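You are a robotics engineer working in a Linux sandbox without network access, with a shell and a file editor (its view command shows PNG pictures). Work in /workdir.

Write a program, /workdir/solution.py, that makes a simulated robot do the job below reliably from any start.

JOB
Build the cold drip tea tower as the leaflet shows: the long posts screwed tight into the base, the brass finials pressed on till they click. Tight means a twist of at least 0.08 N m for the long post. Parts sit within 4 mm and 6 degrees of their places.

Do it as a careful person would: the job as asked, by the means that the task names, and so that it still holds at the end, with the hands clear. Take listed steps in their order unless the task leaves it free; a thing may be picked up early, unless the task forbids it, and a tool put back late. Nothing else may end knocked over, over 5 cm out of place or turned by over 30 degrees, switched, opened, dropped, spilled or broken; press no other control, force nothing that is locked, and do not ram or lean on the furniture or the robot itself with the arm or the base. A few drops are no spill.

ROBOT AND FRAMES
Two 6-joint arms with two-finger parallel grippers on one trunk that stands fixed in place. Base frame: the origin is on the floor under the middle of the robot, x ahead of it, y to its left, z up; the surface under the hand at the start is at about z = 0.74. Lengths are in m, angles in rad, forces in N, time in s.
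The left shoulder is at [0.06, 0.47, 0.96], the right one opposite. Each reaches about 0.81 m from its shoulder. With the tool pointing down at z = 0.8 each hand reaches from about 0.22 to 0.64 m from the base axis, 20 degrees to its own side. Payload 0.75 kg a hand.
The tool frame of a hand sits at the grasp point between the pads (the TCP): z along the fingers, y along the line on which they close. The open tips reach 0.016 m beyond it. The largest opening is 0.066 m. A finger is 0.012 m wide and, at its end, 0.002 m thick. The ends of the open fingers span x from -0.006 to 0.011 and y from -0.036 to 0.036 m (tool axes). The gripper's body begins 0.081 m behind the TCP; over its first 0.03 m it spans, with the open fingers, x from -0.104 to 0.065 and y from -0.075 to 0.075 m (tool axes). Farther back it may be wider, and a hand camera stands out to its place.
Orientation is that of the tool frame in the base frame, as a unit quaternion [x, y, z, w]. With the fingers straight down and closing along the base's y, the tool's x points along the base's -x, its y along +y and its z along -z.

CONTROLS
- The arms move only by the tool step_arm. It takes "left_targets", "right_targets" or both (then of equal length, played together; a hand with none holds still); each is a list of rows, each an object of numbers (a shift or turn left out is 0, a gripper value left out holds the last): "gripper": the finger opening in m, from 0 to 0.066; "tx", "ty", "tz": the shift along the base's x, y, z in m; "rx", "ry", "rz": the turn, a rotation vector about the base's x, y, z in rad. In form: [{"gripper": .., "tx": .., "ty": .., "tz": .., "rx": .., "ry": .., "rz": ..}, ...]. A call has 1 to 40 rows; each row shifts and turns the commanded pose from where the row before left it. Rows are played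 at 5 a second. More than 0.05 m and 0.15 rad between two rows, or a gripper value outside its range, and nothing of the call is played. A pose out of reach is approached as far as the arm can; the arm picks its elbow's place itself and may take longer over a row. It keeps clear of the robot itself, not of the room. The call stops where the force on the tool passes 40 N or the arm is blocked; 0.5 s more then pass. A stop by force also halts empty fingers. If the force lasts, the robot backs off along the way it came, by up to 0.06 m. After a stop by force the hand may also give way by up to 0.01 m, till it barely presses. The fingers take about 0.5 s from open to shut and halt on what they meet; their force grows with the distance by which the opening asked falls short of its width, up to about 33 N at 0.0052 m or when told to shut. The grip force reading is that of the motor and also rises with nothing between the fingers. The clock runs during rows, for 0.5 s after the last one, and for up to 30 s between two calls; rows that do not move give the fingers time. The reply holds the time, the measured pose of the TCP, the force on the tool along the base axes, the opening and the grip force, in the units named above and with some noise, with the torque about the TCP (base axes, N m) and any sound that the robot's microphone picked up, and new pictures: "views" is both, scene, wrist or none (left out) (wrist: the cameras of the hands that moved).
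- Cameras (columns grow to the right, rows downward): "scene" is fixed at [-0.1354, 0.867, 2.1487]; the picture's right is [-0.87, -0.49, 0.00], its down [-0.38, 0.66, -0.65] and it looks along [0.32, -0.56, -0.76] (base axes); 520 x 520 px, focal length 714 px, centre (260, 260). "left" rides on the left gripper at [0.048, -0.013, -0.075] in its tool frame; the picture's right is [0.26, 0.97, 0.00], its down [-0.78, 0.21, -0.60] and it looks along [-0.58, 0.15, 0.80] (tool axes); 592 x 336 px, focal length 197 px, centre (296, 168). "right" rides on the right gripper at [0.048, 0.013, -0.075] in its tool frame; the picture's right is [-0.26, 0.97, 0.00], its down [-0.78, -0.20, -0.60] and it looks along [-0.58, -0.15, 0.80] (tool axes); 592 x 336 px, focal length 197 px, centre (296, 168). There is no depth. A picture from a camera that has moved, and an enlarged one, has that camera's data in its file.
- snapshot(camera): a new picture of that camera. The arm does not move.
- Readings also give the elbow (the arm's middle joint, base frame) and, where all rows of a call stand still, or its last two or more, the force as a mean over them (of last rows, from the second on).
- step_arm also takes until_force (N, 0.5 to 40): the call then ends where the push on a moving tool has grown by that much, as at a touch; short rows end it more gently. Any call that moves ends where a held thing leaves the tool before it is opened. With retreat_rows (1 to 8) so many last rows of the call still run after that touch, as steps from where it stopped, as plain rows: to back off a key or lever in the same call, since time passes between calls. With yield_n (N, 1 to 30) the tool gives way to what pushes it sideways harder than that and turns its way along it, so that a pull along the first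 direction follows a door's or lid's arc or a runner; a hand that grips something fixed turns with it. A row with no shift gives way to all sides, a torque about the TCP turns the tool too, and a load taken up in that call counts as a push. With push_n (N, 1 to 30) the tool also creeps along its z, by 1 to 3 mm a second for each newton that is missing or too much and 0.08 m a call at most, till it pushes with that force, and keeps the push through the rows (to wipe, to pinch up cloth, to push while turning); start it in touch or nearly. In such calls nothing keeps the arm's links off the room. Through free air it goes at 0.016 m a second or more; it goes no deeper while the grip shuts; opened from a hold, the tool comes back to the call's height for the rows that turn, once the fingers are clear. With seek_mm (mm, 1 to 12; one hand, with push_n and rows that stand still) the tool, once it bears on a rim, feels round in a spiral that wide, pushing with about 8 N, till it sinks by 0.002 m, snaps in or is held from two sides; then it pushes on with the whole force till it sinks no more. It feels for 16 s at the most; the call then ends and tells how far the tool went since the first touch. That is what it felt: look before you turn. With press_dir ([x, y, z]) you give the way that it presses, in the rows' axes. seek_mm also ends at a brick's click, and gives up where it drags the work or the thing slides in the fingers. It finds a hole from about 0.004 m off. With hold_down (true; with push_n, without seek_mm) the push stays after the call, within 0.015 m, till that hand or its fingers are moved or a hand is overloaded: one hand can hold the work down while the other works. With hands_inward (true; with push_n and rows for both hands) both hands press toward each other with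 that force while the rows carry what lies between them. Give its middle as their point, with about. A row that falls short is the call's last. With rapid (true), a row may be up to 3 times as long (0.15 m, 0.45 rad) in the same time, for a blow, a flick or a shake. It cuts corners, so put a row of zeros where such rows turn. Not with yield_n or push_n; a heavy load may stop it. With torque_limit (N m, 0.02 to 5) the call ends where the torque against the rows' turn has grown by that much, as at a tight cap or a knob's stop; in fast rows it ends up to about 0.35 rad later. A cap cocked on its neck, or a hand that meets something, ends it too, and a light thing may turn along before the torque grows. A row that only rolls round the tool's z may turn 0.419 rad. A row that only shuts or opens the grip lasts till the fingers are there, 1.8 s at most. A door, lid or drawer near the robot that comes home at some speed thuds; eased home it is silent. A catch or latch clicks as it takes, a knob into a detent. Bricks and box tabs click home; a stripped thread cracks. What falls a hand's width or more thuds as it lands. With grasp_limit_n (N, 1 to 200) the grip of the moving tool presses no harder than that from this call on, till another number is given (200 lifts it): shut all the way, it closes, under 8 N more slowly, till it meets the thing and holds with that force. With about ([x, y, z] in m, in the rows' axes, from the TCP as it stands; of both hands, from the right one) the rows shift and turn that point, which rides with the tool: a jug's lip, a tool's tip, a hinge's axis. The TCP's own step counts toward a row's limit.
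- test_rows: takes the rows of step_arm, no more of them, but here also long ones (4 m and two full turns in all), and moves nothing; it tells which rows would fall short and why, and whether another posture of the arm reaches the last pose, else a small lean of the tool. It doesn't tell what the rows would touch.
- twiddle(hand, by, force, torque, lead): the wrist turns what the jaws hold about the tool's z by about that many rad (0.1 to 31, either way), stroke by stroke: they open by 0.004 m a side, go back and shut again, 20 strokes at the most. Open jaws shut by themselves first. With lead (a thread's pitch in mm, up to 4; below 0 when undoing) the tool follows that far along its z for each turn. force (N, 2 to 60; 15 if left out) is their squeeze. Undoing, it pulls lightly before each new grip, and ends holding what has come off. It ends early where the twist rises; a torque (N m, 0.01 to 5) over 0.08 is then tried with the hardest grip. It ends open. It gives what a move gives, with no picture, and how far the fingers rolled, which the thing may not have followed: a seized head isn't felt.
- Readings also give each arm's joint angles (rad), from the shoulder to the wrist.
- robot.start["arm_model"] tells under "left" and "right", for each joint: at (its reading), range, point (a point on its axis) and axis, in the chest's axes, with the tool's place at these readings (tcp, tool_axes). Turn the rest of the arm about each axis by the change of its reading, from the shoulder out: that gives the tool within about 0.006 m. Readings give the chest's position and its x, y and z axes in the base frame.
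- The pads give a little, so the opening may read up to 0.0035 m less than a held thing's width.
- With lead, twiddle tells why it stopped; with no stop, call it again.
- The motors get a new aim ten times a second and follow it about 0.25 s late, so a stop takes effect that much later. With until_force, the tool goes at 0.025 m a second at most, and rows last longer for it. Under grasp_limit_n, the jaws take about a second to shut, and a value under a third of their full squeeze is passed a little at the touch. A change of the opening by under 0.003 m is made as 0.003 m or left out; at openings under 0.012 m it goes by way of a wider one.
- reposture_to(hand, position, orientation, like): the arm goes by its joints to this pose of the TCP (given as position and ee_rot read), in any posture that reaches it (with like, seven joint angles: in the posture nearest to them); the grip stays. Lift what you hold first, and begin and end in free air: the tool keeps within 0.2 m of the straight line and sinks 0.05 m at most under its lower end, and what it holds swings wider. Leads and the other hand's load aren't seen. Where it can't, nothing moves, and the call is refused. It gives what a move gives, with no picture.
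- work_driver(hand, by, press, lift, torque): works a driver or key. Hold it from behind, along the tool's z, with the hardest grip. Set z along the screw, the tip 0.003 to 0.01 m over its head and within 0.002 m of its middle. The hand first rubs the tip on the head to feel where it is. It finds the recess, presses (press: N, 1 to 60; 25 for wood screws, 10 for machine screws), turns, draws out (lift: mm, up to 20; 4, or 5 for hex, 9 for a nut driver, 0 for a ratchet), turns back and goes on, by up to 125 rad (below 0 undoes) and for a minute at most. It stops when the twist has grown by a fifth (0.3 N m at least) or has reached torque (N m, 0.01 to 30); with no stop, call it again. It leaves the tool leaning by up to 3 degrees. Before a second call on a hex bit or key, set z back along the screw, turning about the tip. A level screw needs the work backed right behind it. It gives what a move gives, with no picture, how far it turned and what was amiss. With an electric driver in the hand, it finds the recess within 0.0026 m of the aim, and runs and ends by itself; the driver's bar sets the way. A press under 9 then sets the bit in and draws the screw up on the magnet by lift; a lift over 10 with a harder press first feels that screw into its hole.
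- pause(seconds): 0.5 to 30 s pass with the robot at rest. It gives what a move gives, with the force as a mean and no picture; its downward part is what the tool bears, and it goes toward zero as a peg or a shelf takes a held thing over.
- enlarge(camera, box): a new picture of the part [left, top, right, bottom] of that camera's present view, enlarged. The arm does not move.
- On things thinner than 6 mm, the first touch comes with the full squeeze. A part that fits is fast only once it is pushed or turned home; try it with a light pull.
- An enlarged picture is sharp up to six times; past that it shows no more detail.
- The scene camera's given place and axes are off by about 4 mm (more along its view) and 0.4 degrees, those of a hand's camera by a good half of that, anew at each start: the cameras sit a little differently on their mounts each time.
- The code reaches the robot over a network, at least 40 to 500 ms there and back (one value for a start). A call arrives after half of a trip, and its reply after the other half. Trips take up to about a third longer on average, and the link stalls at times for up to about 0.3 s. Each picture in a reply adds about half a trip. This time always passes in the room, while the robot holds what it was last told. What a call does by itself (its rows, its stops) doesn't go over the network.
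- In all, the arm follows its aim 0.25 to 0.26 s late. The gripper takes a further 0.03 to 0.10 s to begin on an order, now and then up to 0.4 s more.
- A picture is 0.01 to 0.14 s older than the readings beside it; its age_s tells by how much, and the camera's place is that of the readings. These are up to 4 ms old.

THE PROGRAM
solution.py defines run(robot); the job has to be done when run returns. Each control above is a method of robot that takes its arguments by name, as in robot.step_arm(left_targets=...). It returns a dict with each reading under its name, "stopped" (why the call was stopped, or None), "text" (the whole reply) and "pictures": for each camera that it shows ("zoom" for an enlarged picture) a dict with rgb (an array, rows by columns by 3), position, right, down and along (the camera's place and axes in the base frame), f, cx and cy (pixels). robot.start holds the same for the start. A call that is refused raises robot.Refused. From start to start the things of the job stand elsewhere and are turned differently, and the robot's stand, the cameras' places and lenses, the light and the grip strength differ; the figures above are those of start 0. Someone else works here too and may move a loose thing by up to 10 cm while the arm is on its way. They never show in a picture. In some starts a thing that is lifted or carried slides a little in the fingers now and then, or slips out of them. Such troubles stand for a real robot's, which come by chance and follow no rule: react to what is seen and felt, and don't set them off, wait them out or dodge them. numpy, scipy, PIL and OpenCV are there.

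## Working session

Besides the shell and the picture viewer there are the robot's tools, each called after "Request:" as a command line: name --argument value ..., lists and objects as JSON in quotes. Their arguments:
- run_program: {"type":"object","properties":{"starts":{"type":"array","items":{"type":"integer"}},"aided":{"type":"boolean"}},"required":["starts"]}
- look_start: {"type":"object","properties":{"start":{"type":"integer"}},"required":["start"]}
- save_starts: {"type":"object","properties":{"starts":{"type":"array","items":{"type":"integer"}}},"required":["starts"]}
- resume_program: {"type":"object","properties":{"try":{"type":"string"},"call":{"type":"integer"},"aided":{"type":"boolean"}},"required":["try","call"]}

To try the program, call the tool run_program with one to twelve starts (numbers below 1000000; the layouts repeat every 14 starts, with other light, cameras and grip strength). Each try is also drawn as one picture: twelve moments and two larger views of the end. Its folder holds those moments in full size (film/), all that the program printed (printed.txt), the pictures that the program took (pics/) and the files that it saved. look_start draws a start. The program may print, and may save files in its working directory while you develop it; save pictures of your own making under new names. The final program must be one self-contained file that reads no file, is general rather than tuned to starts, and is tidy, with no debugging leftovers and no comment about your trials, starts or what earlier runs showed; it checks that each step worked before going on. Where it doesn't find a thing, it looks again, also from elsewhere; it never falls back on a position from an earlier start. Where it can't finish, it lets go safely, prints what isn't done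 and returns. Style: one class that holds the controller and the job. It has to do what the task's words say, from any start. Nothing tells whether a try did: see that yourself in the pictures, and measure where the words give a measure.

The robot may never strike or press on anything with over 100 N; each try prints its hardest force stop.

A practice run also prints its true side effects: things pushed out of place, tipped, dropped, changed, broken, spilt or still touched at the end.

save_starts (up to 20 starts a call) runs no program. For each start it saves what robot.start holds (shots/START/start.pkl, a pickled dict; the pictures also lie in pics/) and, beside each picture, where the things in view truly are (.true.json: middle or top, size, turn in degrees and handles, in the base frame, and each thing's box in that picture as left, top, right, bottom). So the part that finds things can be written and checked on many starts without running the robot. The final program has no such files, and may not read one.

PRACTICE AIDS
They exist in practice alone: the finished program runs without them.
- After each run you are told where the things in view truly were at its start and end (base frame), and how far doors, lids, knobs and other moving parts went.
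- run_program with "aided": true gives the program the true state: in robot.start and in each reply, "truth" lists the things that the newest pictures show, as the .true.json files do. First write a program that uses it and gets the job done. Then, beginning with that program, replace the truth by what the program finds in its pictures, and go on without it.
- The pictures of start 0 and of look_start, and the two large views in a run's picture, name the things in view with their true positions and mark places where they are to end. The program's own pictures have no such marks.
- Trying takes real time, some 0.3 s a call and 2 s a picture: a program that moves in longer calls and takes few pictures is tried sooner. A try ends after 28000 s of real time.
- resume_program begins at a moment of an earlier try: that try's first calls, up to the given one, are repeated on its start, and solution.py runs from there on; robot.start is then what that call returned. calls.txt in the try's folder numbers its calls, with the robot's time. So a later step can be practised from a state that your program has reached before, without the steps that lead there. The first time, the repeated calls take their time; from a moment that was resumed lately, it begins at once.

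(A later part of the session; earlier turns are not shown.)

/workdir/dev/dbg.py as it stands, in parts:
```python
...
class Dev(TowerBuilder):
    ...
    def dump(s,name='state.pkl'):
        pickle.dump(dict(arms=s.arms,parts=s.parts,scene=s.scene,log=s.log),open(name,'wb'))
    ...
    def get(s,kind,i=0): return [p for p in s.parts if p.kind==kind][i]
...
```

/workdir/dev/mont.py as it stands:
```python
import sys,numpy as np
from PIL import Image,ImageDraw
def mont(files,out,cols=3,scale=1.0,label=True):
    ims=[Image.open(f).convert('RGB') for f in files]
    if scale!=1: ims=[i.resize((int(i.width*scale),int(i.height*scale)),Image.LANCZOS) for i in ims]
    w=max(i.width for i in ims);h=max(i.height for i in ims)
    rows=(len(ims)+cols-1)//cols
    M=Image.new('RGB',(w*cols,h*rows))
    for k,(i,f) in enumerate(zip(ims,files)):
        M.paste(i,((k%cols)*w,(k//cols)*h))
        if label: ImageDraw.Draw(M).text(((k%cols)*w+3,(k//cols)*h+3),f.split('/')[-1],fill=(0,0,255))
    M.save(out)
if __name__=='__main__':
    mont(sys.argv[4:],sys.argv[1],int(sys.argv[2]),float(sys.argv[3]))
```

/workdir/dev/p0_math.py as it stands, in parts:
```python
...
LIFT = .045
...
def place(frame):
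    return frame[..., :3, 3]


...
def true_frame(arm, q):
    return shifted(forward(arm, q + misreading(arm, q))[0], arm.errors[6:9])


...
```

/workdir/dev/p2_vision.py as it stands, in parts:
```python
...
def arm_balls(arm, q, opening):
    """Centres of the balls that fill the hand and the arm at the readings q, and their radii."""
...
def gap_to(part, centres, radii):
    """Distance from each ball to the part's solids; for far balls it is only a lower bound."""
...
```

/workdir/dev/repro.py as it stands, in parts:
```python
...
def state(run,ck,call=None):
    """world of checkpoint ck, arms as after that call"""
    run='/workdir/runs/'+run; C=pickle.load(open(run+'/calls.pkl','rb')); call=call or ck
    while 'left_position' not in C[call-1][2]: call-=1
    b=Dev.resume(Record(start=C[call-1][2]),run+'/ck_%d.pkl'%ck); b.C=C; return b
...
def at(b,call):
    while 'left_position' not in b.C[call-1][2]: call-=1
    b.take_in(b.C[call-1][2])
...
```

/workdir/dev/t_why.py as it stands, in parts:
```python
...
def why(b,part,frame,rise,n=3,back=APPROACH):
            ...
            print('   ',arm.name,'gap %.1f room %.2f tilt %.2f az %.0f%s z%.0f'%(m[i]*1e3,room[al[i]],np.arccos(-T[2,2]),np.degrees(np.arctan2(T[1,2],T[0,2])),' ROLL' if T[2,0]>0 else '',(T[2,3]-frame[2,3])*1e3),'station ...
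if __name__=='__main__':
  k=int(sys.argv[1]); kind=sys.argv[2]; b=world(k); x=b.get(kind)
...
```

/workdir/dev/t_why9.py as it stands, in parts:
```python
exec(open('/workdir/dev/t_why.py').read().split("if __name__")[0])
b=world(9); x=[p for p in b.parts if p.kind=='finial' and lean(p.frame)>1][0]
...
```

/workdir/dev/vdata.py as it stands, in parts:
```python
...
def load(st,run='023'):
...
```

View /workdir/runs/028_start48/film.png

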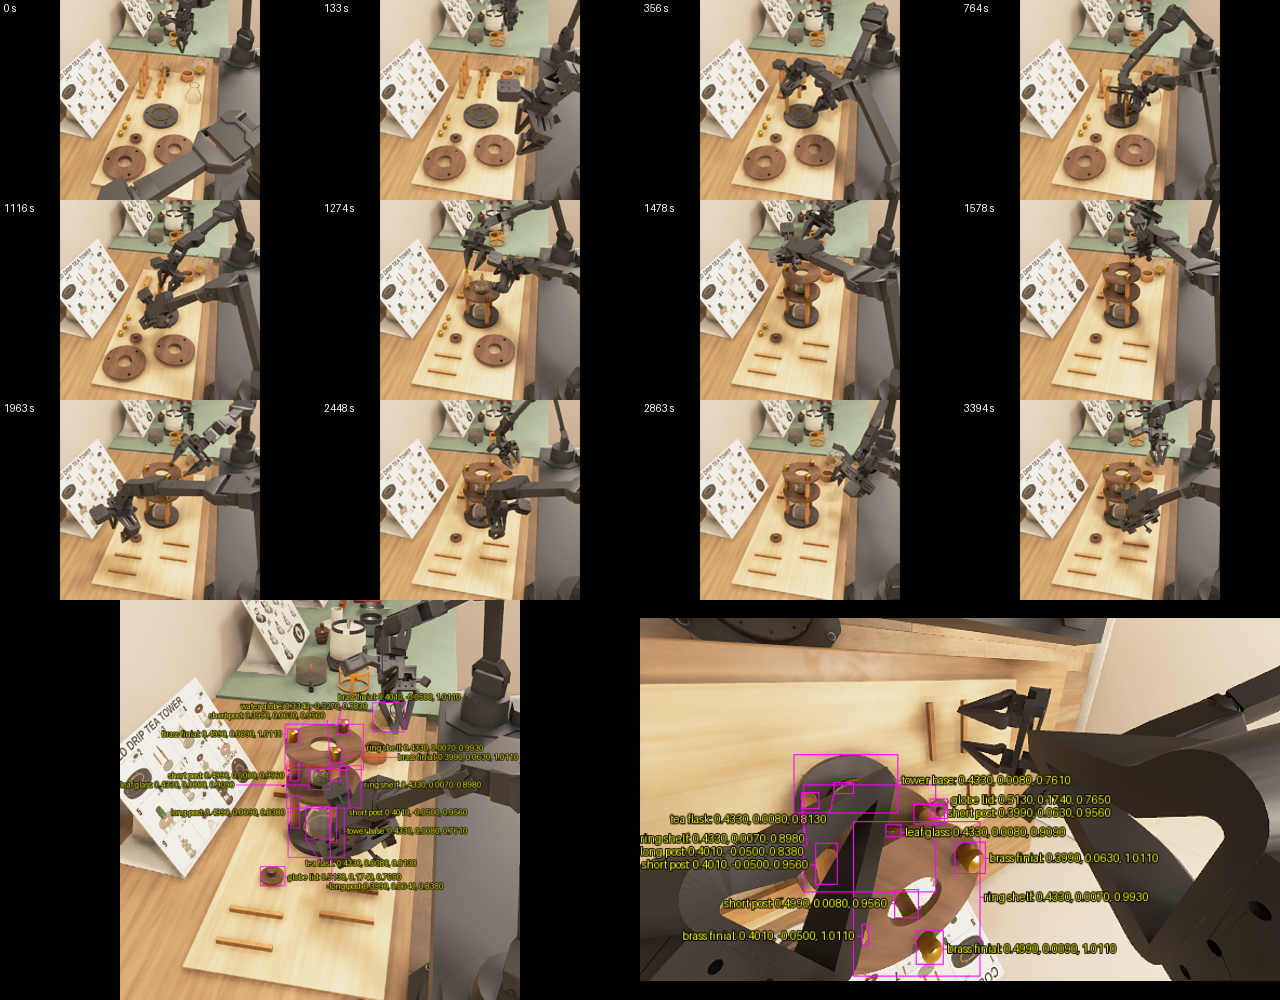

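```bash
cd /workdir && R=runs/028_start48; python3 - <<'E'
import glob,json,os
R='/workdir/runs/028_start48'
fs=sorted(glob.glob(R+'/pics/*.png'),key=lambda f:int(os.path.basename(f).split('_')[0]))
print(len(fs),os.listdir(R+'/pics')[:5])
import pickle
C=pickle.load(open(R+'/calls.pkl','rb')); calls=[i+1 for i,c in enumerate(C) if 'camera' in c[1]]
fs=[f for f in fs if not os.path.basename(f).startswith('000')]; print(len(calls),len(fs))
m=dict(zip(calls,fs)); os.makedirs('/workdir/looks/028_start48',exist_ok=True); pickle.dump({k:v[:-3]+'json' for k,v in m.items()},open('/workdir/looks/028_start48/files.pkl','wb'))
print([(k,os.path.basename(v)) for k,v in m.items() if 928<k<1010])
E
```

```text
563 ['1115_zoom.png', '669_zoom.json', '011_zoom.png', '1131_zoom.json', '1541_left.json']
560 560
[(929, '976_zoom.png'), (930, '977_scene.png'), (931, '978_scene.png'), (932, '979_zoom.png'), (936, '983_zoom.png'), (939, '986_zoom.png'), (947, '994_zoom.png'), (948, '995_zoom.png'), (949, '996_zoom.png'), (950, '997_zoom.png'), (953, '1000_right.png'), (956, '1003_right.png'), (960, '1007_left.png'), (961, '1008_zoom.png'), (964, '1012_zoom.png'), (967, '1015_zoom.png'), (970, '1018_zoom.png'), (971, '1019_zoom.png'), (974, '1022_zoom.png'), (977, '1025_zoom.png'), (980, '1028_zoom.png'), (981, '1029_zoom.png'), (984, '1032_zoom.png'), (985, '1033_zoom.png'), (989, '1037_zoom.png'), (992, '1040_right.png'), (995, '1043_right.png'), (998, '1047_left.png'), (1001, '1050_left.png'), (1004, '1053_right.png'), (1007, '1056_left.png')]
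```

```bash
cd /workdir && P=runs/028_start48/pics; python3 dev/mont.py /tmp/m.png 4 0.62 $P/979_zoom.png $P/986_zoom.png $P/995_zoom.png $P/1008_zoom.png runs/028_start48/d0936_053_rightset.png $P/1000_right.png $P/1003_right.png $P/1012_zoom.png $P/1015_zoom.png $P/1018_zoom.png $P/1022_zoom.png $P/1025_zoom.png
```

```text
(no output)
```

View /tmp/m.png

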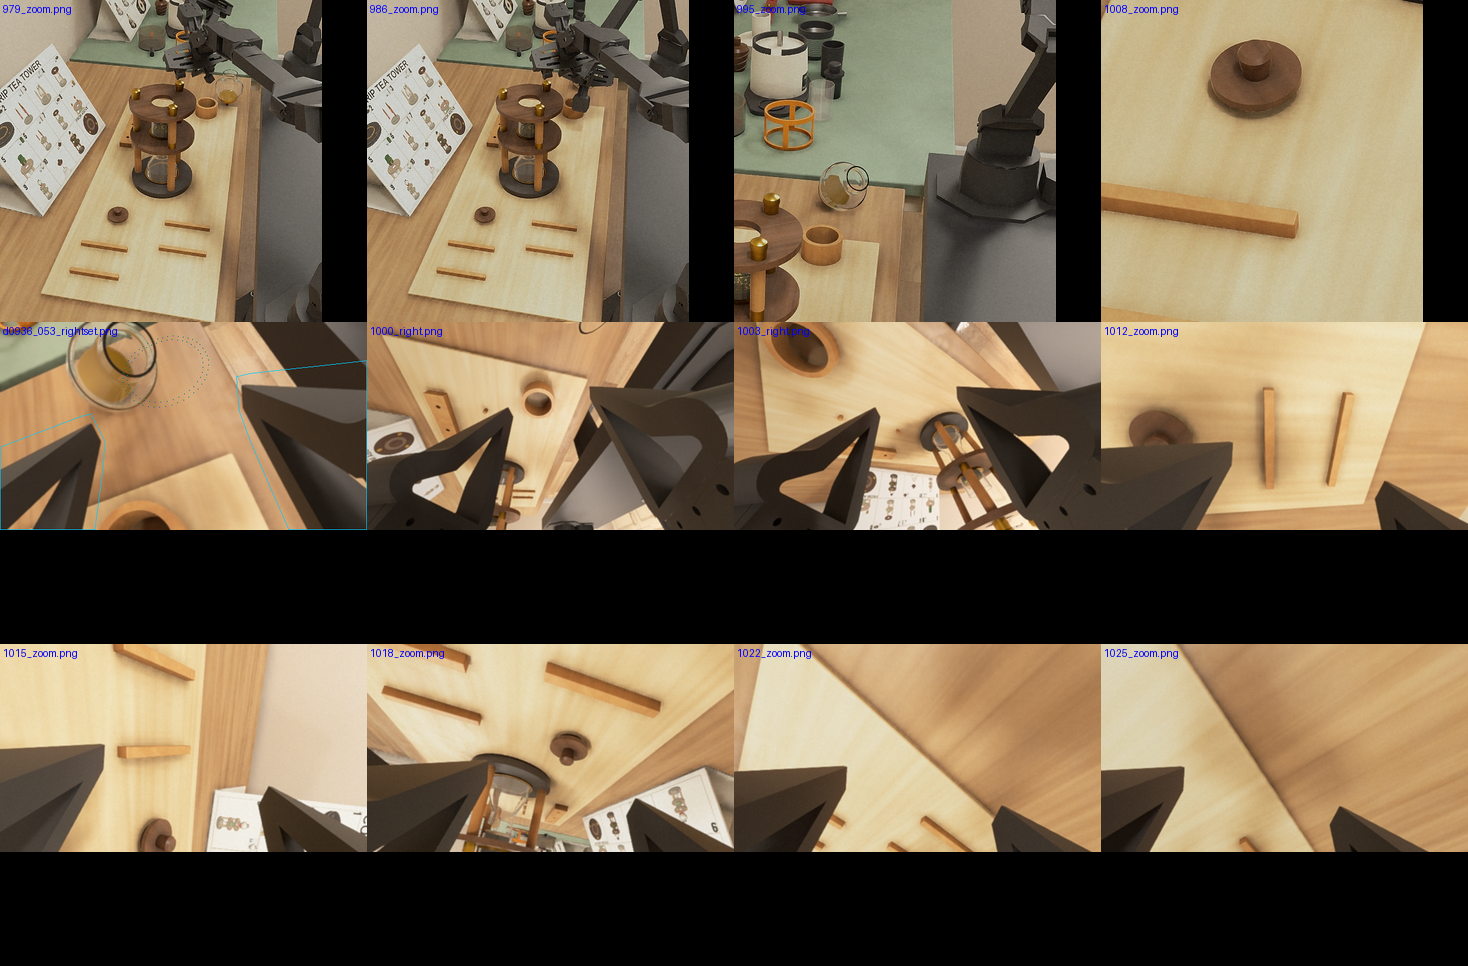

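```bash
cd /workdir && cat >> dev/repro.py <<'E'
def index_pictures(run):
    R='/workdir/runs/'+run
    fs=sorted([f for f in glob.glob(R+'/pics/*.png') if not os.path.basename(f).startswith('000')],key=lambda f:int(os.path.basename(f).split('_')[0]))
    C=pickle.load(open(R+'/calls.pkl','rb')); calls=[i+1 for i,c in enumerate(C) if 'camera' in c[1]]; assert len(calls)==len(fs)
    m={k:v[:-3]+'json' for k,v in zip(calls,fs)}; os.makedirs('/workdir/looks/'+run,exist_ok=True); pickle.dump(m,open('/workdir/looks/%s/files.pkl'%run,'wb')); return m
def last_ck(run,call): return max(k for k in (int(f.split('_')[-1][:-4]) for f in glob.glob('/workdir/runs/%s/ck_*.pkl'%run)) if k<=call)
E
cat > dev/t_a.py <<'E'
exec(open('/workdir/dev/repro.py').read())
run='028_start48'; b=state(run,last_ck(run,932),932); g=b.get('globe'); q0=b.right.joints; at(b,934); q1=b.right.joints
q=np.linspace(q0,q1,21); c,r=arm_balls(b.right,q,.035); G=gap_to(g,c,r); print(G.min(1)*1e3,G.argmin(1)); print(place(true_frame(b.right,q))[::2]*1e3)
E
python3 dev/t_a.py; grep -v "stroke\|^   [0-9].*\(post\|shelf\|finial\|glass\|flask\)" runs/028_start46/log.txt | cut -c1-170 | grep -A28 "plan globe" | head -34
```

```text
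[144.5 144.5 144.5 144.5 144.5 144.5 144.5 144.5 140.6 123.1 106.3  90.4  73.   57.   42.7  40.2  40.8  36.9  28.2  22.8  19.6] [98 98 98 98 98 98 98 98  3  3  2 30 30 30 31 56 11 30 30 30  0]
[[ 383.4 -171.3 1104.4]
 [ 370.3 -177.9 1056.5]
 [ 355.7 -190.3 1013.1]
 [ 340.7 -207.6  975.1]
 [ 326.5 -229.   943.2]
 [ 314.  -253.2  917.7]
 [ 304.  -278.9  898.8]
 [ 297.2 -304.4  886.3]
 [ 293.8 -328.5  879.7]
 [ 293.9 -349.6  878.3]
 [ 297.2 -366.6  881. ]]
== plan globe : globe [ 325.5 -466.2  750.4] right cost 2.0 tilt 0.72>0.72 cpu 0.5 t1505 final
   910 t1514 globe 90 0.42 [-3.7  1.4 -1.5  1.4 -0.9 -0. ] F [ 0.   0.8 -0.6] w65.8
!! SETBACK 910 t1514 globe the globe is not where it was
== plan globe : globe [ 325.1 -466.2  750. ] right cost 2.1 tilt 0.72>0.72 cpu 0.5 t1543 final
   931 t1550 globe 90 0.88 [-2.2  0.1 -1.   0.2  2.4  0.1] F [ 1.5 -1.6 -1.1] w65.8
   934 t1552 globe 90 0.81 [ 0.1  0.5 -0.1  1.3  1.3 -0.8] F [ 0.5 -0.4  1.1] w65.8
   937 t1556 globe 90 0.81 [ -0.6   0.4   0.6   0.5   3.  -14.1] F [-2.7  1.   0.8] w65.8
   946 t1579 globe 133 0.97 [ -0.4   0.8 -43.6  15.   -8.9   0. ] F [ 1.6  1.7 -1. ] w47.0
   949 t1581 globe 142 0.92 [ -1.1   2.7 -13.5  13.2  -0.3   0. ] F [ 4.5  3.2 -0.7] w47.0
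   952 t1583 globe 141 0.96 [-0.5  0.8 -5.8  7.6 -4.2  0. ] F [ 3.9  3.4 -0.3] w47.0
   953 t1585 globe 141 0.96 [3.5] F [ 5.   3.2 -0.2] w47.0
   954 t1586 globe 141 0.96 [0.1] F [3.7 1.9 0.3] w47.0
   958 t1589 globe 216 1.00 [ 1.4  0.7 -0.1  0.9 -2.3  0. ] F [-0.5  0.8 -1.8] w66.0
   truth  globe [([0.479, -0.094, 1.025], 48.0, 0, [0.962, 1.088])] est mid [ 475.8  -95.6 1025.1] z0 962.1 lean [2.3 0.9]
   truth  base [([0.48, -0.093, 0.761], -93.0, 0, [0.75, 0.772])] est mid [477.1 -95.6 760.9] z0 749.9 lean [2.5 0.3]
CKPT 960 globe True cpu 166 wall 2179 mem 354 t 1589.3
== plan lid : lid [534.   76.8 749.5] left cost 4.5 tilt 1.05>1.05 cpu 0.3 t1589 final
   965 t1600 lid 91 0.79 [-2.1 -1.4 -0.7 -1.4  3.9 -0.1] F [0.7 0.2 0.1] w66.0
   967 t1601 lid 76 0.76 [ 0.1  0.1 -0.2 -0.3  0.   0.3] F [ 0.2  0.4 -0.6] w66.0
   972 t1607 lid 76 0.76 [  0.6   0.7  -0.5 -22.8 -22.2  -4.3] F [-0.6  0.7 -2.2] w34.8
   982 t1634 lid 128 0.71 [  0.3  -0.7 -27.5   3.4 -12.1   0. ] F [ 1.3 -0.3  0.8] w18.0
   985 t1636 lid 128 0.74 [  0.9   0.2 -12.3  -0.4  -9.6   0. ] F [ 4.5 -6.2  2.1] w18.0
   988 t1637 lid 130 0.79 [-1.4 -0.  -3.8 -8.  -2.1  0. ] F [ 4.  -4.9  2.4] w18.0
   991 t1639 lid 128 0.79 [  1.   -0.7 -14.    1.3  -3.9   0. ] F [-3.4  4.4 -2.4] w18.0
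   994 t1640 lid 128 0.81 [ 0.9  0.1 -6.7  0.2  7.7 -0. ] F [ 4.9 -4.4  2.3] w18.0
   995 t1642 lid 128 0.81 [3.] F [ 4.6 -6.   0.9] w18.0
   996 t1643 lid 128 0.81 [0.3] F [ 3.5 -5.   2.2] w18.0
   1000 t1646 lid 145 0.97 [-0.3 -0.3 -1.   0.5 -0.9  0. ] F [ 3.9 -4.8  1.3] w35.0
   truth  lid [([0.478, -0.094, 1.096], -38.0, 0, [1.08, 1.111])] est mid [ 475.7  -95.3 1096.5] z0 1081.0 lean [0.9 0.5]
   truth  base [([0.48, -0.093, 0.761], -93.0, 0, [0.75, 0.772])] est mid [476.6 -95.5 760.9] z0 749.9 lean [2.5 0.4]
CKPT 1002 lid True cpu 169 wall 2236 mem 354 t 1646.2
```

```bash
cd /workdir && head -19 runs/028_start53/log.txt | grep -i "finial\|CKPT\|base"; grep -v "stroke\|truth" runs/028_start53/log.txt | cut -c1-170 | grep -B1 -A3 "SETBACK" | head -16; cat > dev/t_a.py <<'E'
exec(open('/workdir/dev/repro.py').read())
for s in (43,44,45,46,48,50,51,52,53,54): index_pictures('028_start%d'%s)
src=open('/workdir/dev/t_why.py').read().split("if __name__")[0]; exec(src[src.index('def why'):])
run='028_start53'; b=state(run,last_ck(run,9999)); x=[p for p in b.parts if p.kind=='finial' and not p.seated][0]; np.set_printoptions(precision=2)
print(x.frame*[1,1,1,1e3],b.leaflet,b.board)
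why(b,x,x.frame,LIFT,4)
print([(k,os.path.basename(v)) for k,v in index_pictures(run).items() if 985<k<1080])
E
python3 dev/t_a.py; ls runs/028_start53/*set.png
```

```text
   base [432.1  17.  761.2] lean 0 4168 1.00
   finial [576.6  63.2 762.5] lean 0 0 0.00
   finial [488.9 160.4 762.2] lean 0 0 0.00
   finial [671.  184.1 750.1] lean 18 0 0.00
CKPT 63 prepared cpu 34 wall 242 t 148.1
   942 t1738 finial 38 0.53 [ -2.    0.5  -0.3  30.8 -45.  -27.7] F [0.  0.4 0.5] w35.1
!! SETBACK 942 t1738 finial the finial is not where it was
!! SETBACK 976 t1833 finial no way is found to bring the finial to its place
!! SETBACK 1007 t1934 finial no way is found to bring the finial to its place
!! SETBACK 1039 t2029 finial no way is found to bring the finial to its place
!! SETBACK 1152 t2357 finial no way is found to bring the finial to its place
!! SETBACK 1184 t2449 finial no way is found to bring the finial to its place
Traceback (most recent call last):
  File "solution.py", line 2041, in advance
    try: super().advance(step)
[[   0.78   -0.16   -0.61  673.23]
 [  -0.19   -0.98    0.02  182.69]
 [  -0.6     0.1    -0.79  757.26]
 [   0.      0.      0.   1000.  ]] 0.2603227013906121 [0.43 0.02 0.75]
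    left gap -1.6 room 0.04 tilt 0.47 az -0 ROLL z-5 station 0 room ball 1 [-0.38 17.38 15.    1.  ]
    left gap -1.8 room 0.10 tilt 0.59 az -1 ROLL z-6 station 0 room ball 1 [-0.38 17.38 15.    1.  ]
    left gap -3.0 room 0.14 tilt 0.71 az -1 ROLL z-7 station 0 room ball 86 [ -92.    8. -100.   20.]
    left gap -4.2 room 0.01 tilt 0.47 az -0 z-2 station 0 room ball 31 [ 10.19 -17.38  15.     1.  ]
    right unreachable -0.2992598380137026
[(986, '1038_zoom.json'), (987, '1039_zoom.json'), (988, '1040_zoom.json'), (989, '1041_zoom.json'), (993, '1045_left.json'), (994, '1046_left.json'), (997, '1049_right.json'), (998, '1050_zoom.json'), (1002, '1055_zoom.json'), (1003, '1056_zoom.json'), (1007, '1060_zoom.json'), (1010, '1063_zoom.json'), (1017, '1070_zoom.json'), (1018, '1071_zoom.json'), (1019, '1072_zoom.json'), (1020, '1073_zoom.json'), (1023, '1076_left.json'), (1026, '1079_left.json'), (1029, '1082_right.json'), (1030, '1083_zoom.json'), (1033, '1086_zoom.json'), (1036, '1089_zoom.json'), (1039, '1093_zoom.json'), (1042, '1096_zoom.json'), (1049, '1103_zoom.json'), (1050, '1104_zoom.json'), (1051, '1105_zoom.json'), (1052, '1106_zoom.json'), (1055, '1109_left.json'), (1058, '1112_left.json'), (1061, '1115_right.json'), (1062, '1116_zoom.json'), (1065, '1119_zoom.json'), (1068, '1122_zoom.json'), (1071, '1125_zoom.json'), (1072, '1126_zoom.json'), (1075, '1129_zoom.json'), (1078, '1132_zoom.json')]
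runs/028_start53/d0942_049_leftset.png
runs/028_start53/d0976_050_leftset.png
runs/028_start53/d1007_051_leftset.png
runs/028_start53/d1039_052_leftset.png
runs/028_start53/d1152_053_leftset.png
runs/028_start53/d1184_054_leftset.png
```

```bash
cd /workdir && R=runs/028_start53; P=$R/pics; python3 dev/mont.py /tmp/m.png 3 0.8 $R/d0942_049_leftset.png $R/d0976_050_leftset.png $R/d1007_051_leftset.png $P/1086_zoom.png $P/1089_zoom.png $P/1079_left.png $P/1119_zoom.png $P/1122_zoom.png $P/1125_zoom.png; python3 -c "
import pickle
for t in pickle.load(open('/workdir/dev/truths.pkl','rb'))[11]:
    if 'finial' in t['name'] or 'leaf' in t['name']: print(t)"
```

```text
{'name': 'leaf glass', 'centre': [0.27, 0.006, 0.786], 'size': [0.065, 0.063, 0.072], 'yaw': -51.0, 'tilt': 0, 'foot_top_z': [0.75, 0.822], 'box': [355, 0, 412, 28]}
{'name': 'brass finial', 'centre': [0.493, 0.153, 0.763], 'size': [0.024, 0.024, 0.026], 'yaw': -19.0, 'tilt': 0, 'foot_top_z': [0.75, 0.776], 'box': [453, 104, 472, 117]}
{'name': 'brass finial', 'centre': [0.671, 0.176, 0.753], 'size': [0.024, 0.024, 0.026], 'yaw': -21.0, 'tilt': 143, 'foot_top_z': [0.734, 0.772]}
{'name': 'brass finial', 'centre': [0.58, 0.055, 0.763], 'size': [0.024, 0.024, 0.026], 'yaw': 90.0, 'tilt': 0, 'foot_top_z': [0.75, 0.776]}
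{'name': 'drip tower leaflet', 'centre': [0.779, 0.127, 0.873], 'size': [0.42, 0.193, 0.265], 'yaw': -89.0, 'tilt': 0, 'foot_top_z': [0.74, 1.005]}
```

View /tmp/m.png

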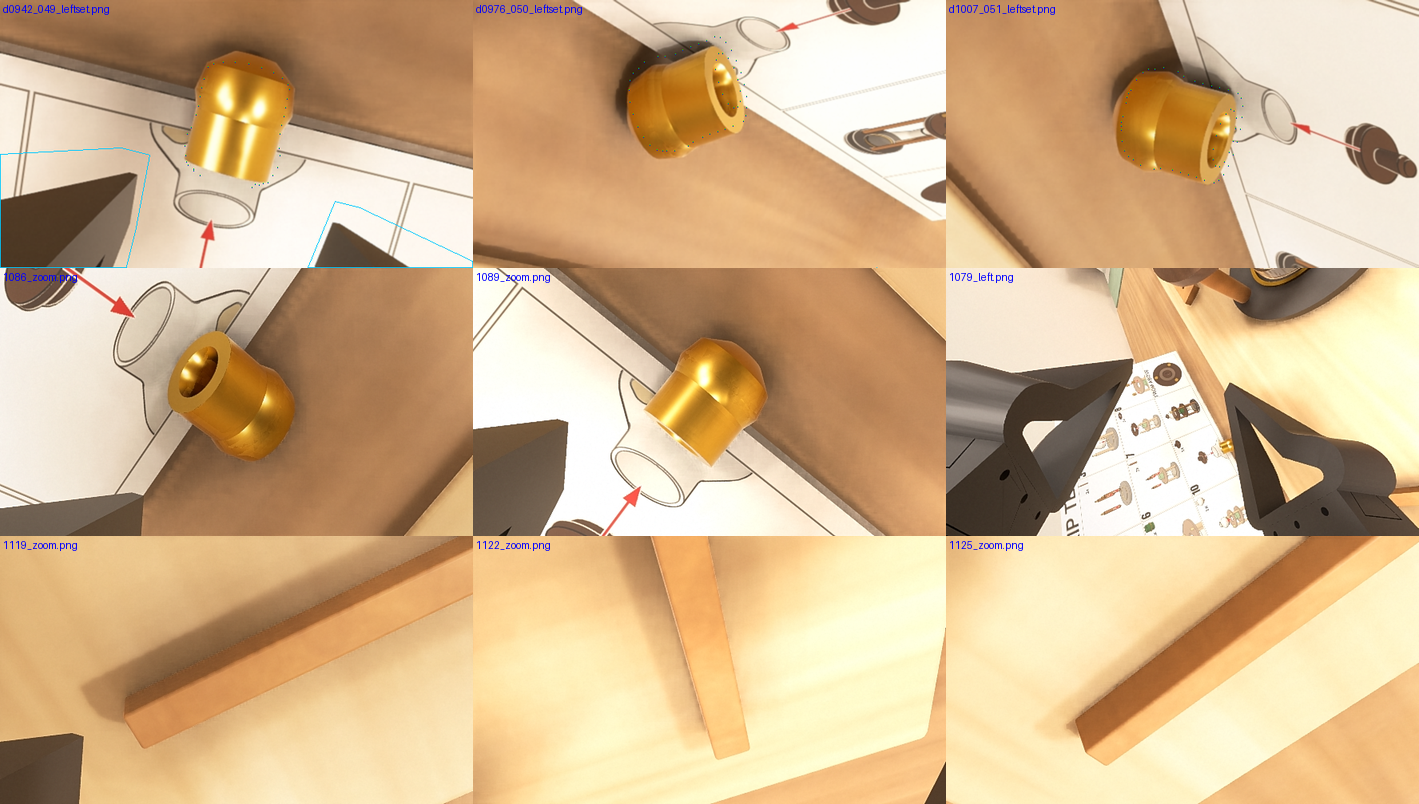

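```bash
cd /workdir && grep -v "stroke" runs/028_start51/log.txt | cut -c1-150 | grep -A75 -m1 -B2 "SETBACK" | grep -v "truth  base" ; echo; grep -B8 -A3 SETBACK runs/028_start43/log.txt | cut -c1-150;  grep -B6 -A3 SETBACK runs/028_start44/log.txt | cut -c1-150; grep -B5 -A2 -m1 SETBACK runs/028_start50/log.txt | cut -c1-150
```

```text
CKPT 906 finial True cpu 181 wall 2180 mem 347 t 1543.5
!! SETBACK 907 t1544 finial no way is found to bring the finial to its place
== plan finial : finial [693.1 213.4 749.9] left cost 11.9 tilt 0.74>0.68 cpu 9.5 t1629 [336.7 -74.7 761.4]
   943 t1646 finial 49 0.86 [ 3.8 -0.   3.1 -3.4 -4.8  5.8] F [ 0.3  0.5 -0.9] w66.0
   945 t1647 finial 48 0.96 [-0.2  0.3  0.5 -1.2 -2.  -4. ] F [0.4 0.1 0.1] w66.0
   947 t1651 finial 48 0.96 [ 0.2  0.   0.3 -6.5 -4.4  6.9] F [-5.4  1.2  0.9] w36.6
!! SETBACK 951 t1666 finial the left arm finds no free way
!! SETBACK 954 t1674 finial the left arm finds no free way
== plan finial : finial [336.8 -74.3 761.4] right cost 1.1 tilt 0.69>0.88 cpu 0.3 t1705 final
   969 t1713 finial 40 0.78 [ -3.4   0.5  -0.8 -19.8 -34.3   0.8] F [ 2.4  0.8 -0.5] w36.9
   971 t1715 finial 37 0.89 [ 0.4 -0.2 -0.1 -1.4 -2.6 -6.6] F [ 4.9  2.7 -1.3] w36.9
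   976 t1721 finial 37 0.89 [-0.1  0.   0.  -0.6 13.  -5.6] F [-1.8 -2.2 -0.6] w36.9
   986 t1748 finial 35 0.86 [  1.9  -0.  -25.    3.9 -11.7   0. ] F [ 0.3  1.  -0.3] w21.3
   989 t1750 finial 34 0.91 [  0.   -0.  -18.6   3.8   9.1  -0. ] F [0.2 0.5 1.9] w21.3
   992 t1752 finial 34 0.85 [  1.1  -0.3 -11.1  -9.6   6.8   0. ] F [ 0.2 -0.5  1.3] w21.3
   995 t1754 finial 36 0.92 [ -0.5   0.5  -5.1 -21.   17.3   0. ] F [0.5 0.2 0.8] w21.3
   998 t1755 finial 34 0.91 [ 1.3  0.  -1.7  3.6 -3.8  0. ] F [-2.5 -3.5 -1.3] w21.3
   999 t1758 finial 34 0.91 [4.3] F [1.5 0.5 1.1] w21.3
   1000 t1759 finial 34 0.91 [1.7] F [-0.5 -0.3  3.8] w21.3
   1001 t1760 finial 34 0.91 [ 6.  -0.6 -1.  -0.1  6.9 17.3 -7.3] F [1.3 1.  9.7] w21.3
  [1002 step_arm] None ['heard: snap']
   1002 t1762 finial 34 0.91 [ 11.   -1.1  -2.5  -1.3   5.2  30.2 -13.3] F [ 1.4  1.3 16.9] w21.3
   1007 t1766 finial 82 0.79 [-0.1 -0.1 -0.6 15.1 -3.2  0. ] F [2.6 4.1 1.2] w37.2
   truth  finial [([0.45, 0.005, 1.011], -63.0, 0, [0.998, 1.024])] est mid [ 452.9    3.9 1011.6] z0 998.6 lean [ 3.2 15.1]
CKPT 1009 finial True cpu 244 wall 2440 mem 347 t 1766.0
== plan globe : globe [ 452.4 -341.7  749.8] right cost 2.8 tilt 1.05>1.05 cpu 0.5 t1766 final
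   1014 t1775 globe 90 1.00 [-0.9 -1.3  0.6 -0.5  0.1  0. ] F [ 0.1 -0.4 -1.2] w66.0
   1016 t1776 globe 90 1.00 [-0.1  0.1 -0.   0.6 -0.1 -0. ] F [ 0.7  0.4 -0.2] w66.0
   1020 t1782 globe 90 1.00 [ 0.9  0.2  1.2 -5.2  2.4  9.2] F [1.4 0.8 0.8] w66.0
   1030 t1808 globe 106 0.94 [  0.9   0.7 -41.6   6.5 -10.    0. ] F [ 0.2  2.  -2.6] w46.5
   1033 t1811 globe 79 0.91 [  1.5  -0.6  -8.9  17.4 -19.2   0. ] F [ 3.8  6.1 -0.4] w46.5
   1036 t1813 globe 78 0.96 [ 0.2  1.6 -1.9  8.2  0.4 -0. ] F [ 3.7  6.  -1. ] w46.5
   1039 t1815 globe 87 0.92 [  1.2   0.1 -11.4  -0.6   5.8   0. ] F [-3.3 -3.2 -4. ] w46.5
   1042 t1817 globe 82 0.94 [  0.5  -2.9  -8.2 -12.1  10.3   0. ] F [ 2.9  4.7 -1. ] w46.5
   1045 t1819 globe 81 0.93 [-0.7  4.1 -4.3  4.1  6.8 -0. ] F [ 1.7  2.1 -2. ] w46.5
   1048 t1821 globe 78 0.96 [  0.5  -0.6  -2.3 -10.4   6.4   0. ] F [ 3.7  5.4 -0.7] w46.5
   1049 t1824 globe 78 0.96 [5.] F [ 2.7  4.9 -1.6] w46.5
   1050 t1825 globe 78 0.96 [4.7] F [ 1.1  3.6 -0.3] w46.5
   1051 t1826 globe 78 0.96 [4.3] F [ 0.5 -0.7  4.4] w46.5
   1052 t1828 globe 78 0.96 [4.7] F [ 1.7 -0.5  8.2] w46.5
   1055 t1829 globe 100 0.92 [  5.9   1.6  -0.4  16.2 -39.6   0. ] F [-3.  -5.2 -4.8] w46.5
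   1058 t1831 globe 95 0.87 [  1.   -3.2 -13.3 -23.1 -23.    0. ] F [ 2.6  4.9 -1.6] w46.5
   1061 t1834 globe 87 0.87 [ 0.1 -0.2 -7.4 -3.3 -9.7  0. ] F [ 4.   5.5 -1.7] w46.5
   1064 t1836 globe 78 0.95 [ 0.2 -0.8 -5.   3.8 -6.6  0. ] F [ 3.4  6.  -0.7] w46.5
   1065 t1838 globe 78 0.95 [3.9] F [ 3.   5.6 -0.7] w46.5
   1066 t1839 globe 78 0.95 [3.4] F [4.  5.1 1.3] w46.5
   1067 t1840 globe 78 0.95 [3.7] F [1.4 1.  3.7] w46.5
   1068 t1842 globe 78 0.95 [4.6] F [2.1 2.1 9.4] w46.5
   1071 t1843 globe 96 0.97 [  0.4   3.8   5.6  18.7 -29.5   0. ] F [-1.6 -5.1 -4.8] w46.5
   1074 t1846 globe 99 0.85 [  6.2  -0.8 -13.6 -21.8 -24.6   0. ] F [ 0.3 -0.7 -2.8] w46.5
   1077 t1848 globe 88 0.85 [  1.1  -1.5  -8.  -13.9   9.2   0. ] F [ 3.8  5.5 -0.7] w46.5
   1080 t1850 globe 79 0.96 [ 0.8 -1.7 -2.3 -8.6 13.4  0. ] F [ 3.1  5.8 -0.7] w46.5
   1083 t1852 globe 98 0.86 [ -0.    1.  -17.7  -9.9   4.3   0. ] F [-3.8 -4.8 -4.8] w46.5
   1086 t1854 globe 94 0.83 [ -1.5  -0.3 -14.9  -9.3  11.3   0. ] F [ 2.7  5.1 -0.4] w46.5
   1089 t1856 globe 83 0.94 [-0.8  1.1 -5.3  1.8  6.4 -0. ] F [ 3.5  4.5 -2. ] w46.5
   1090 t1859 globe 83 0.94 [3.5] F [ 3.6  5.4 -0.4] w46.5
   1091 t1860 globe 83 0.94 [3.5] F [2.8 5.  1.2] w46.5
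   1092 t1861 globe 83 0.94 [3.6] F [ 1.2 -0.7  5.6] w46.5
   1093 t1862 globe 83 0.94 [3.9] F [ 3.1  0.7 10.8] w46.5
   1096 t1864 globe 95 0.96 [  0.3   4.    7.8  22.9 -29.9   0. ] F [-1.8 -4.8 -4.7] w46.5
   1099 t1867 globe 97 0.87 [  6.7  -2.5 -14.4 -20.  -19.3   0. ] F [ 2.6  2.6 -2.4] w46.5
   1102 t1869 globe 83 0.95 [ 0.3 -0.2 -6.9 -2.3 13.3  0. ] F [3.7 6.4 0.3] w46.5
   1103 t1871 globe 83 0.95 [5.2] F [ 4.2  5.2 -1.1] w46.5
   1104 t1873 globe 83 0.95 [1.8] F [ 2.1  4.9 -0.5] w46.5
   1105 t1874 globe 83 0.95 [2.] F [2.4 2.6 5.6] w46.5
   1106 t1875 globe 83 0.95 [2.4] F [ 5.2  5.1 11.7] w46.5
!! SETBACK 1107 t1877 globe the globe does not go in
   1113 t1883 globe 113 0.94 [ -4.6  -6.2 -43.3 -48.1  36.9   0. ] F [ 2.3  4.1 -0.6] w46.5
   1116 t1886 globe 99 0.95 [ -0.2   0.8 -21.2  -4.2   3.7   0. ] F [ 0.5 -0.6 -1. ] w46.5
   1119 t1888 globe 97 0.84 [ -0.   -0.1 -15.6  -0.4  -8.8   0. ] F [ 4.2  5.7 -0.1] w46.5
   1122 t1890 globe 80 0.95 [-2.1  1.9 -6.1 21.2  4.2 -0. ] F [4.9 7.3 0.4] w46.5
   1125 t1892 globe 77 0.99 [ 0.4  0.7 -0.5 15.7 -6.8  0. ] F [4.5 6.4 0.3] w46.5
   1126 t1895 globe 77 0.99 [5.9] F [ 4.4  5.8 -1.4] w46.5
   1127 t1896 globe 77 0.99 [1.7] F [4.5 6.1 1. ] w46.5
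   1128 t1898 globe 77 0.99 [1.5] F [3.2 3.9 5.9] w46.5
   1132 t1901 globe 101 0.98 [-2.6  2.3 -1.2 18.9 10.6 -0. ] F [3.6 3.6 1.6] w65.4

   709 t1418 short post 183 0.85 [-1.3  1.  -4.5 13.3 -4.2  0. ] F [-0.1  0.   0.9] w17.3
   712 t1420 short post 185 0.88 [-0.3 -2.5 -3.1  5.8 -3.   0. ] F [1.3 0.4 0.1] w17.3
   715 t1422 short post 180 0.88 [  2.1   1.3 -10.1   5.9 -14.6   0. ] F [1.4 1.9 0. ] w17.3
   718 t1425 short post 183 0.87 [-1.5  0.3 -5.8 -1.   5.9  0. ] F [0.1 0.6 1.2] w17.3
   719 t1427 short post 183 0.87 [12.4] F [-0.2  0.7  2.1] w17.3
   720 t1429 short post 183 0.87 [6.3] F [1.7 3.8 1.4] w17.3
   721 t1430 short post 183 0.87 [0.3] F [-2.6 -1.4  1. ] w17.3
   725 t1434 short post 254 0.85 [-0.8 -2.9 -0.3  5.6 -6.9  0. ] F [2.7 3.1 0.3] w35.4
!! SETBACK 725 t1434 short post the short post does not sit in its place
== plan short post : short post [493.7  12.4 903.3] left cost 0.3 tilt 0.72>0.72 cpu 9.1 t1437 final
   734 t1461 short post 127 0.91 [ 0.1 -0.5 -0.   6.2 -6.1 -2.6] F [-0.7 -1.2 -0.4] w35.4
   736 t1463 short post 128 0.93 [ 0.1 -0.2  0.   0.   1.1  0.2] F [-0.8 -0.7  0.7] w35.4
   445 t738 long post 143 0.61 [  0.9  -1.5 -29.3   3.5   7.   -0. ] F [ 1.7  1.6 -0.2] w17.5
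   448 t740 long post 150 0.85 [ -0.2  -0.2 -14.9 -12.5   7.6   0. ] F [ 0.3 -0.2 -0.6] w17.5
   451 t741 long post 132 0.97 [-0.6  1.9 -9.5  9.2  2.7 -0. ] F [-0.2 -1.1  0. ] w17.5
   454 t743 long post 137 0.96 [-0.3 -0.6 -4.5 -3.4 -1.5  0. ] F [1.3 0.9 0.5] w17.5
   455 t745 long post 137 0.96 [-0.1] F [-0.5 -2.2  4.8] w17.5
   459 t748 long post 209 0.98 [-0.4 -0.1  0.  -0.7 -3.6  0. ] F [ 2.5  3.4 -2.1] w34.6
!! SETBACK 470 t766 long post reposture_to was refused: it found no way there; nothing moved
   485 t794 long post 95 0.99 [  0.    4.7  -4.9  -4.4 -41.4] F [-1.5  0.7 -0.8] w35.3
      stroke 1.92 off 1.6 y -0.3 tilt 0.55 w 17.9 ff 10.0 Tz 0.09 F [-4.1  2.6  3.1] holder [ 3.2  4.1 16.5]
   492 t807 long post 93 0.97 [  1.9   4.4  -4.8  -3.9 -41. ] F [-0.5  1.4 -1.6] w34.6
   105 t260 long post 131 0.98 [  2.4   0.3 -15.    6.8  -4.9   0. ] F [2.3 1.6 0.9] w17.1
   108 t262 long post 136 0.98 [ 0.3 -0.6 -8.  -0.9  3.2  0. ] F [1.5 0.4 1.2] w17.1
   111 t264 long post 134 0.99 [ 0.7  0.1 -3.7  0.3  2.2 -0. ] F [0.8 0.3 0.7] w17.1
   112 t266 long post 134 0.99 [-0.7] F [-2.4 -1.9  3.5] w17.1
   116 t270 long post 196 0.98 [ 0.2  3.1  0.4  2.4 -1.5  0. ] F [ 4.6  3.6 -0.1] w35.1
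!! SETBACK 116 t270 long post the long post does not sit in its place
== plan long post : long post [548.2  61.4 763.6] left cost 0.4 tilt 0.64>0.64 cpu 8.9 t276 final
   127 t298 long post 139 0.98 [ 1.1 -1.  -0.6  2.2  0.5 -1.2] F [ 1.  -0.7  0.5] w51.0
```

```bash
cd /workdir; ls; ls dev; wc -l dev/p*.py dev/dbg.py
```

```text
dev
looks
pics
runs
shots
solution.py
start0
a1.py
a10.py
a11.py
a12.py
a2.py
a3.py
a4.py
a5.py
a6.py
a7.py
a8.py
a9.py
dbg.py
dv.py
e1.py
e10.py
e11.py
e12.py
e13.py
e14.py
e15.py
e16.py
e17.py
e2.py
e3.py
e4.py
e5.py
e6.py
e7.py
e8.py
e9.py
ed.py
kin.py
last.sh
lib0.py
log.txt
memmon.sh
mk.sh
mkp.sh
mon.sh
mont.py
offline.py
old
p0_math.py
p1_shapes.py
p2_vision.py
p3_ctl.py
p4_plan.py
p5_grasp.py
p6_carry.py
p7_job.py
p8_survey.py
pnp.py
rect.py
replay.py
repro.py
t_a.py
t_cal.py
t_close.py
t_crop.py
t_find.py
t_fitg.py
t_gap.py
t_globe.py
t_grasp.py
t_kin.py
t_kin2.py
t_looks.py
t_one.py
t_park.py
t_prof.py
t_r1.py
t_reg.py
t_shape.py
t_shape2.py
t_why.py
t_why9.py
tab.py
truths.pkl
vdata.py
   269 dev/p0_math.py
   143 dev/p1_shapes.py
   325 dev/p2_vision.py
   184 dev/p3_ctl.py
   159 dev/p4_plan.py
   154 dev/p5_grasp.py
   350 dev/p6_carry.py
   118 dev/p7_job.py
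   248 dev/p8_survey.py
    61 dev/pnp.py
   126 dev/dbg.py
  2137 total
16:05 run 025 start12 built all up to finials (sound is reply['heard']=='snap' at 10-15 N). 8 parallel starts -> OOM (3.4 GB sandbox). Pad is z 0..16 of the tool. torque_limit useless (false stops, misses tight). Other hand holds base while screwing
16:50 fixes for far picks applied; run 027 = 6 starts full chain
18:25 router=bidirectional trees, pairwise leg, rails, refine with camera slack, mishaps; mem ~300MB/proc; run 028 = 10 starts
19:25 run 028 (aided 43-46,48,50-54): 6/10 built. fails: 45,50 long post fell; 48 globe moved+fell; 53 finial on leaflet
```

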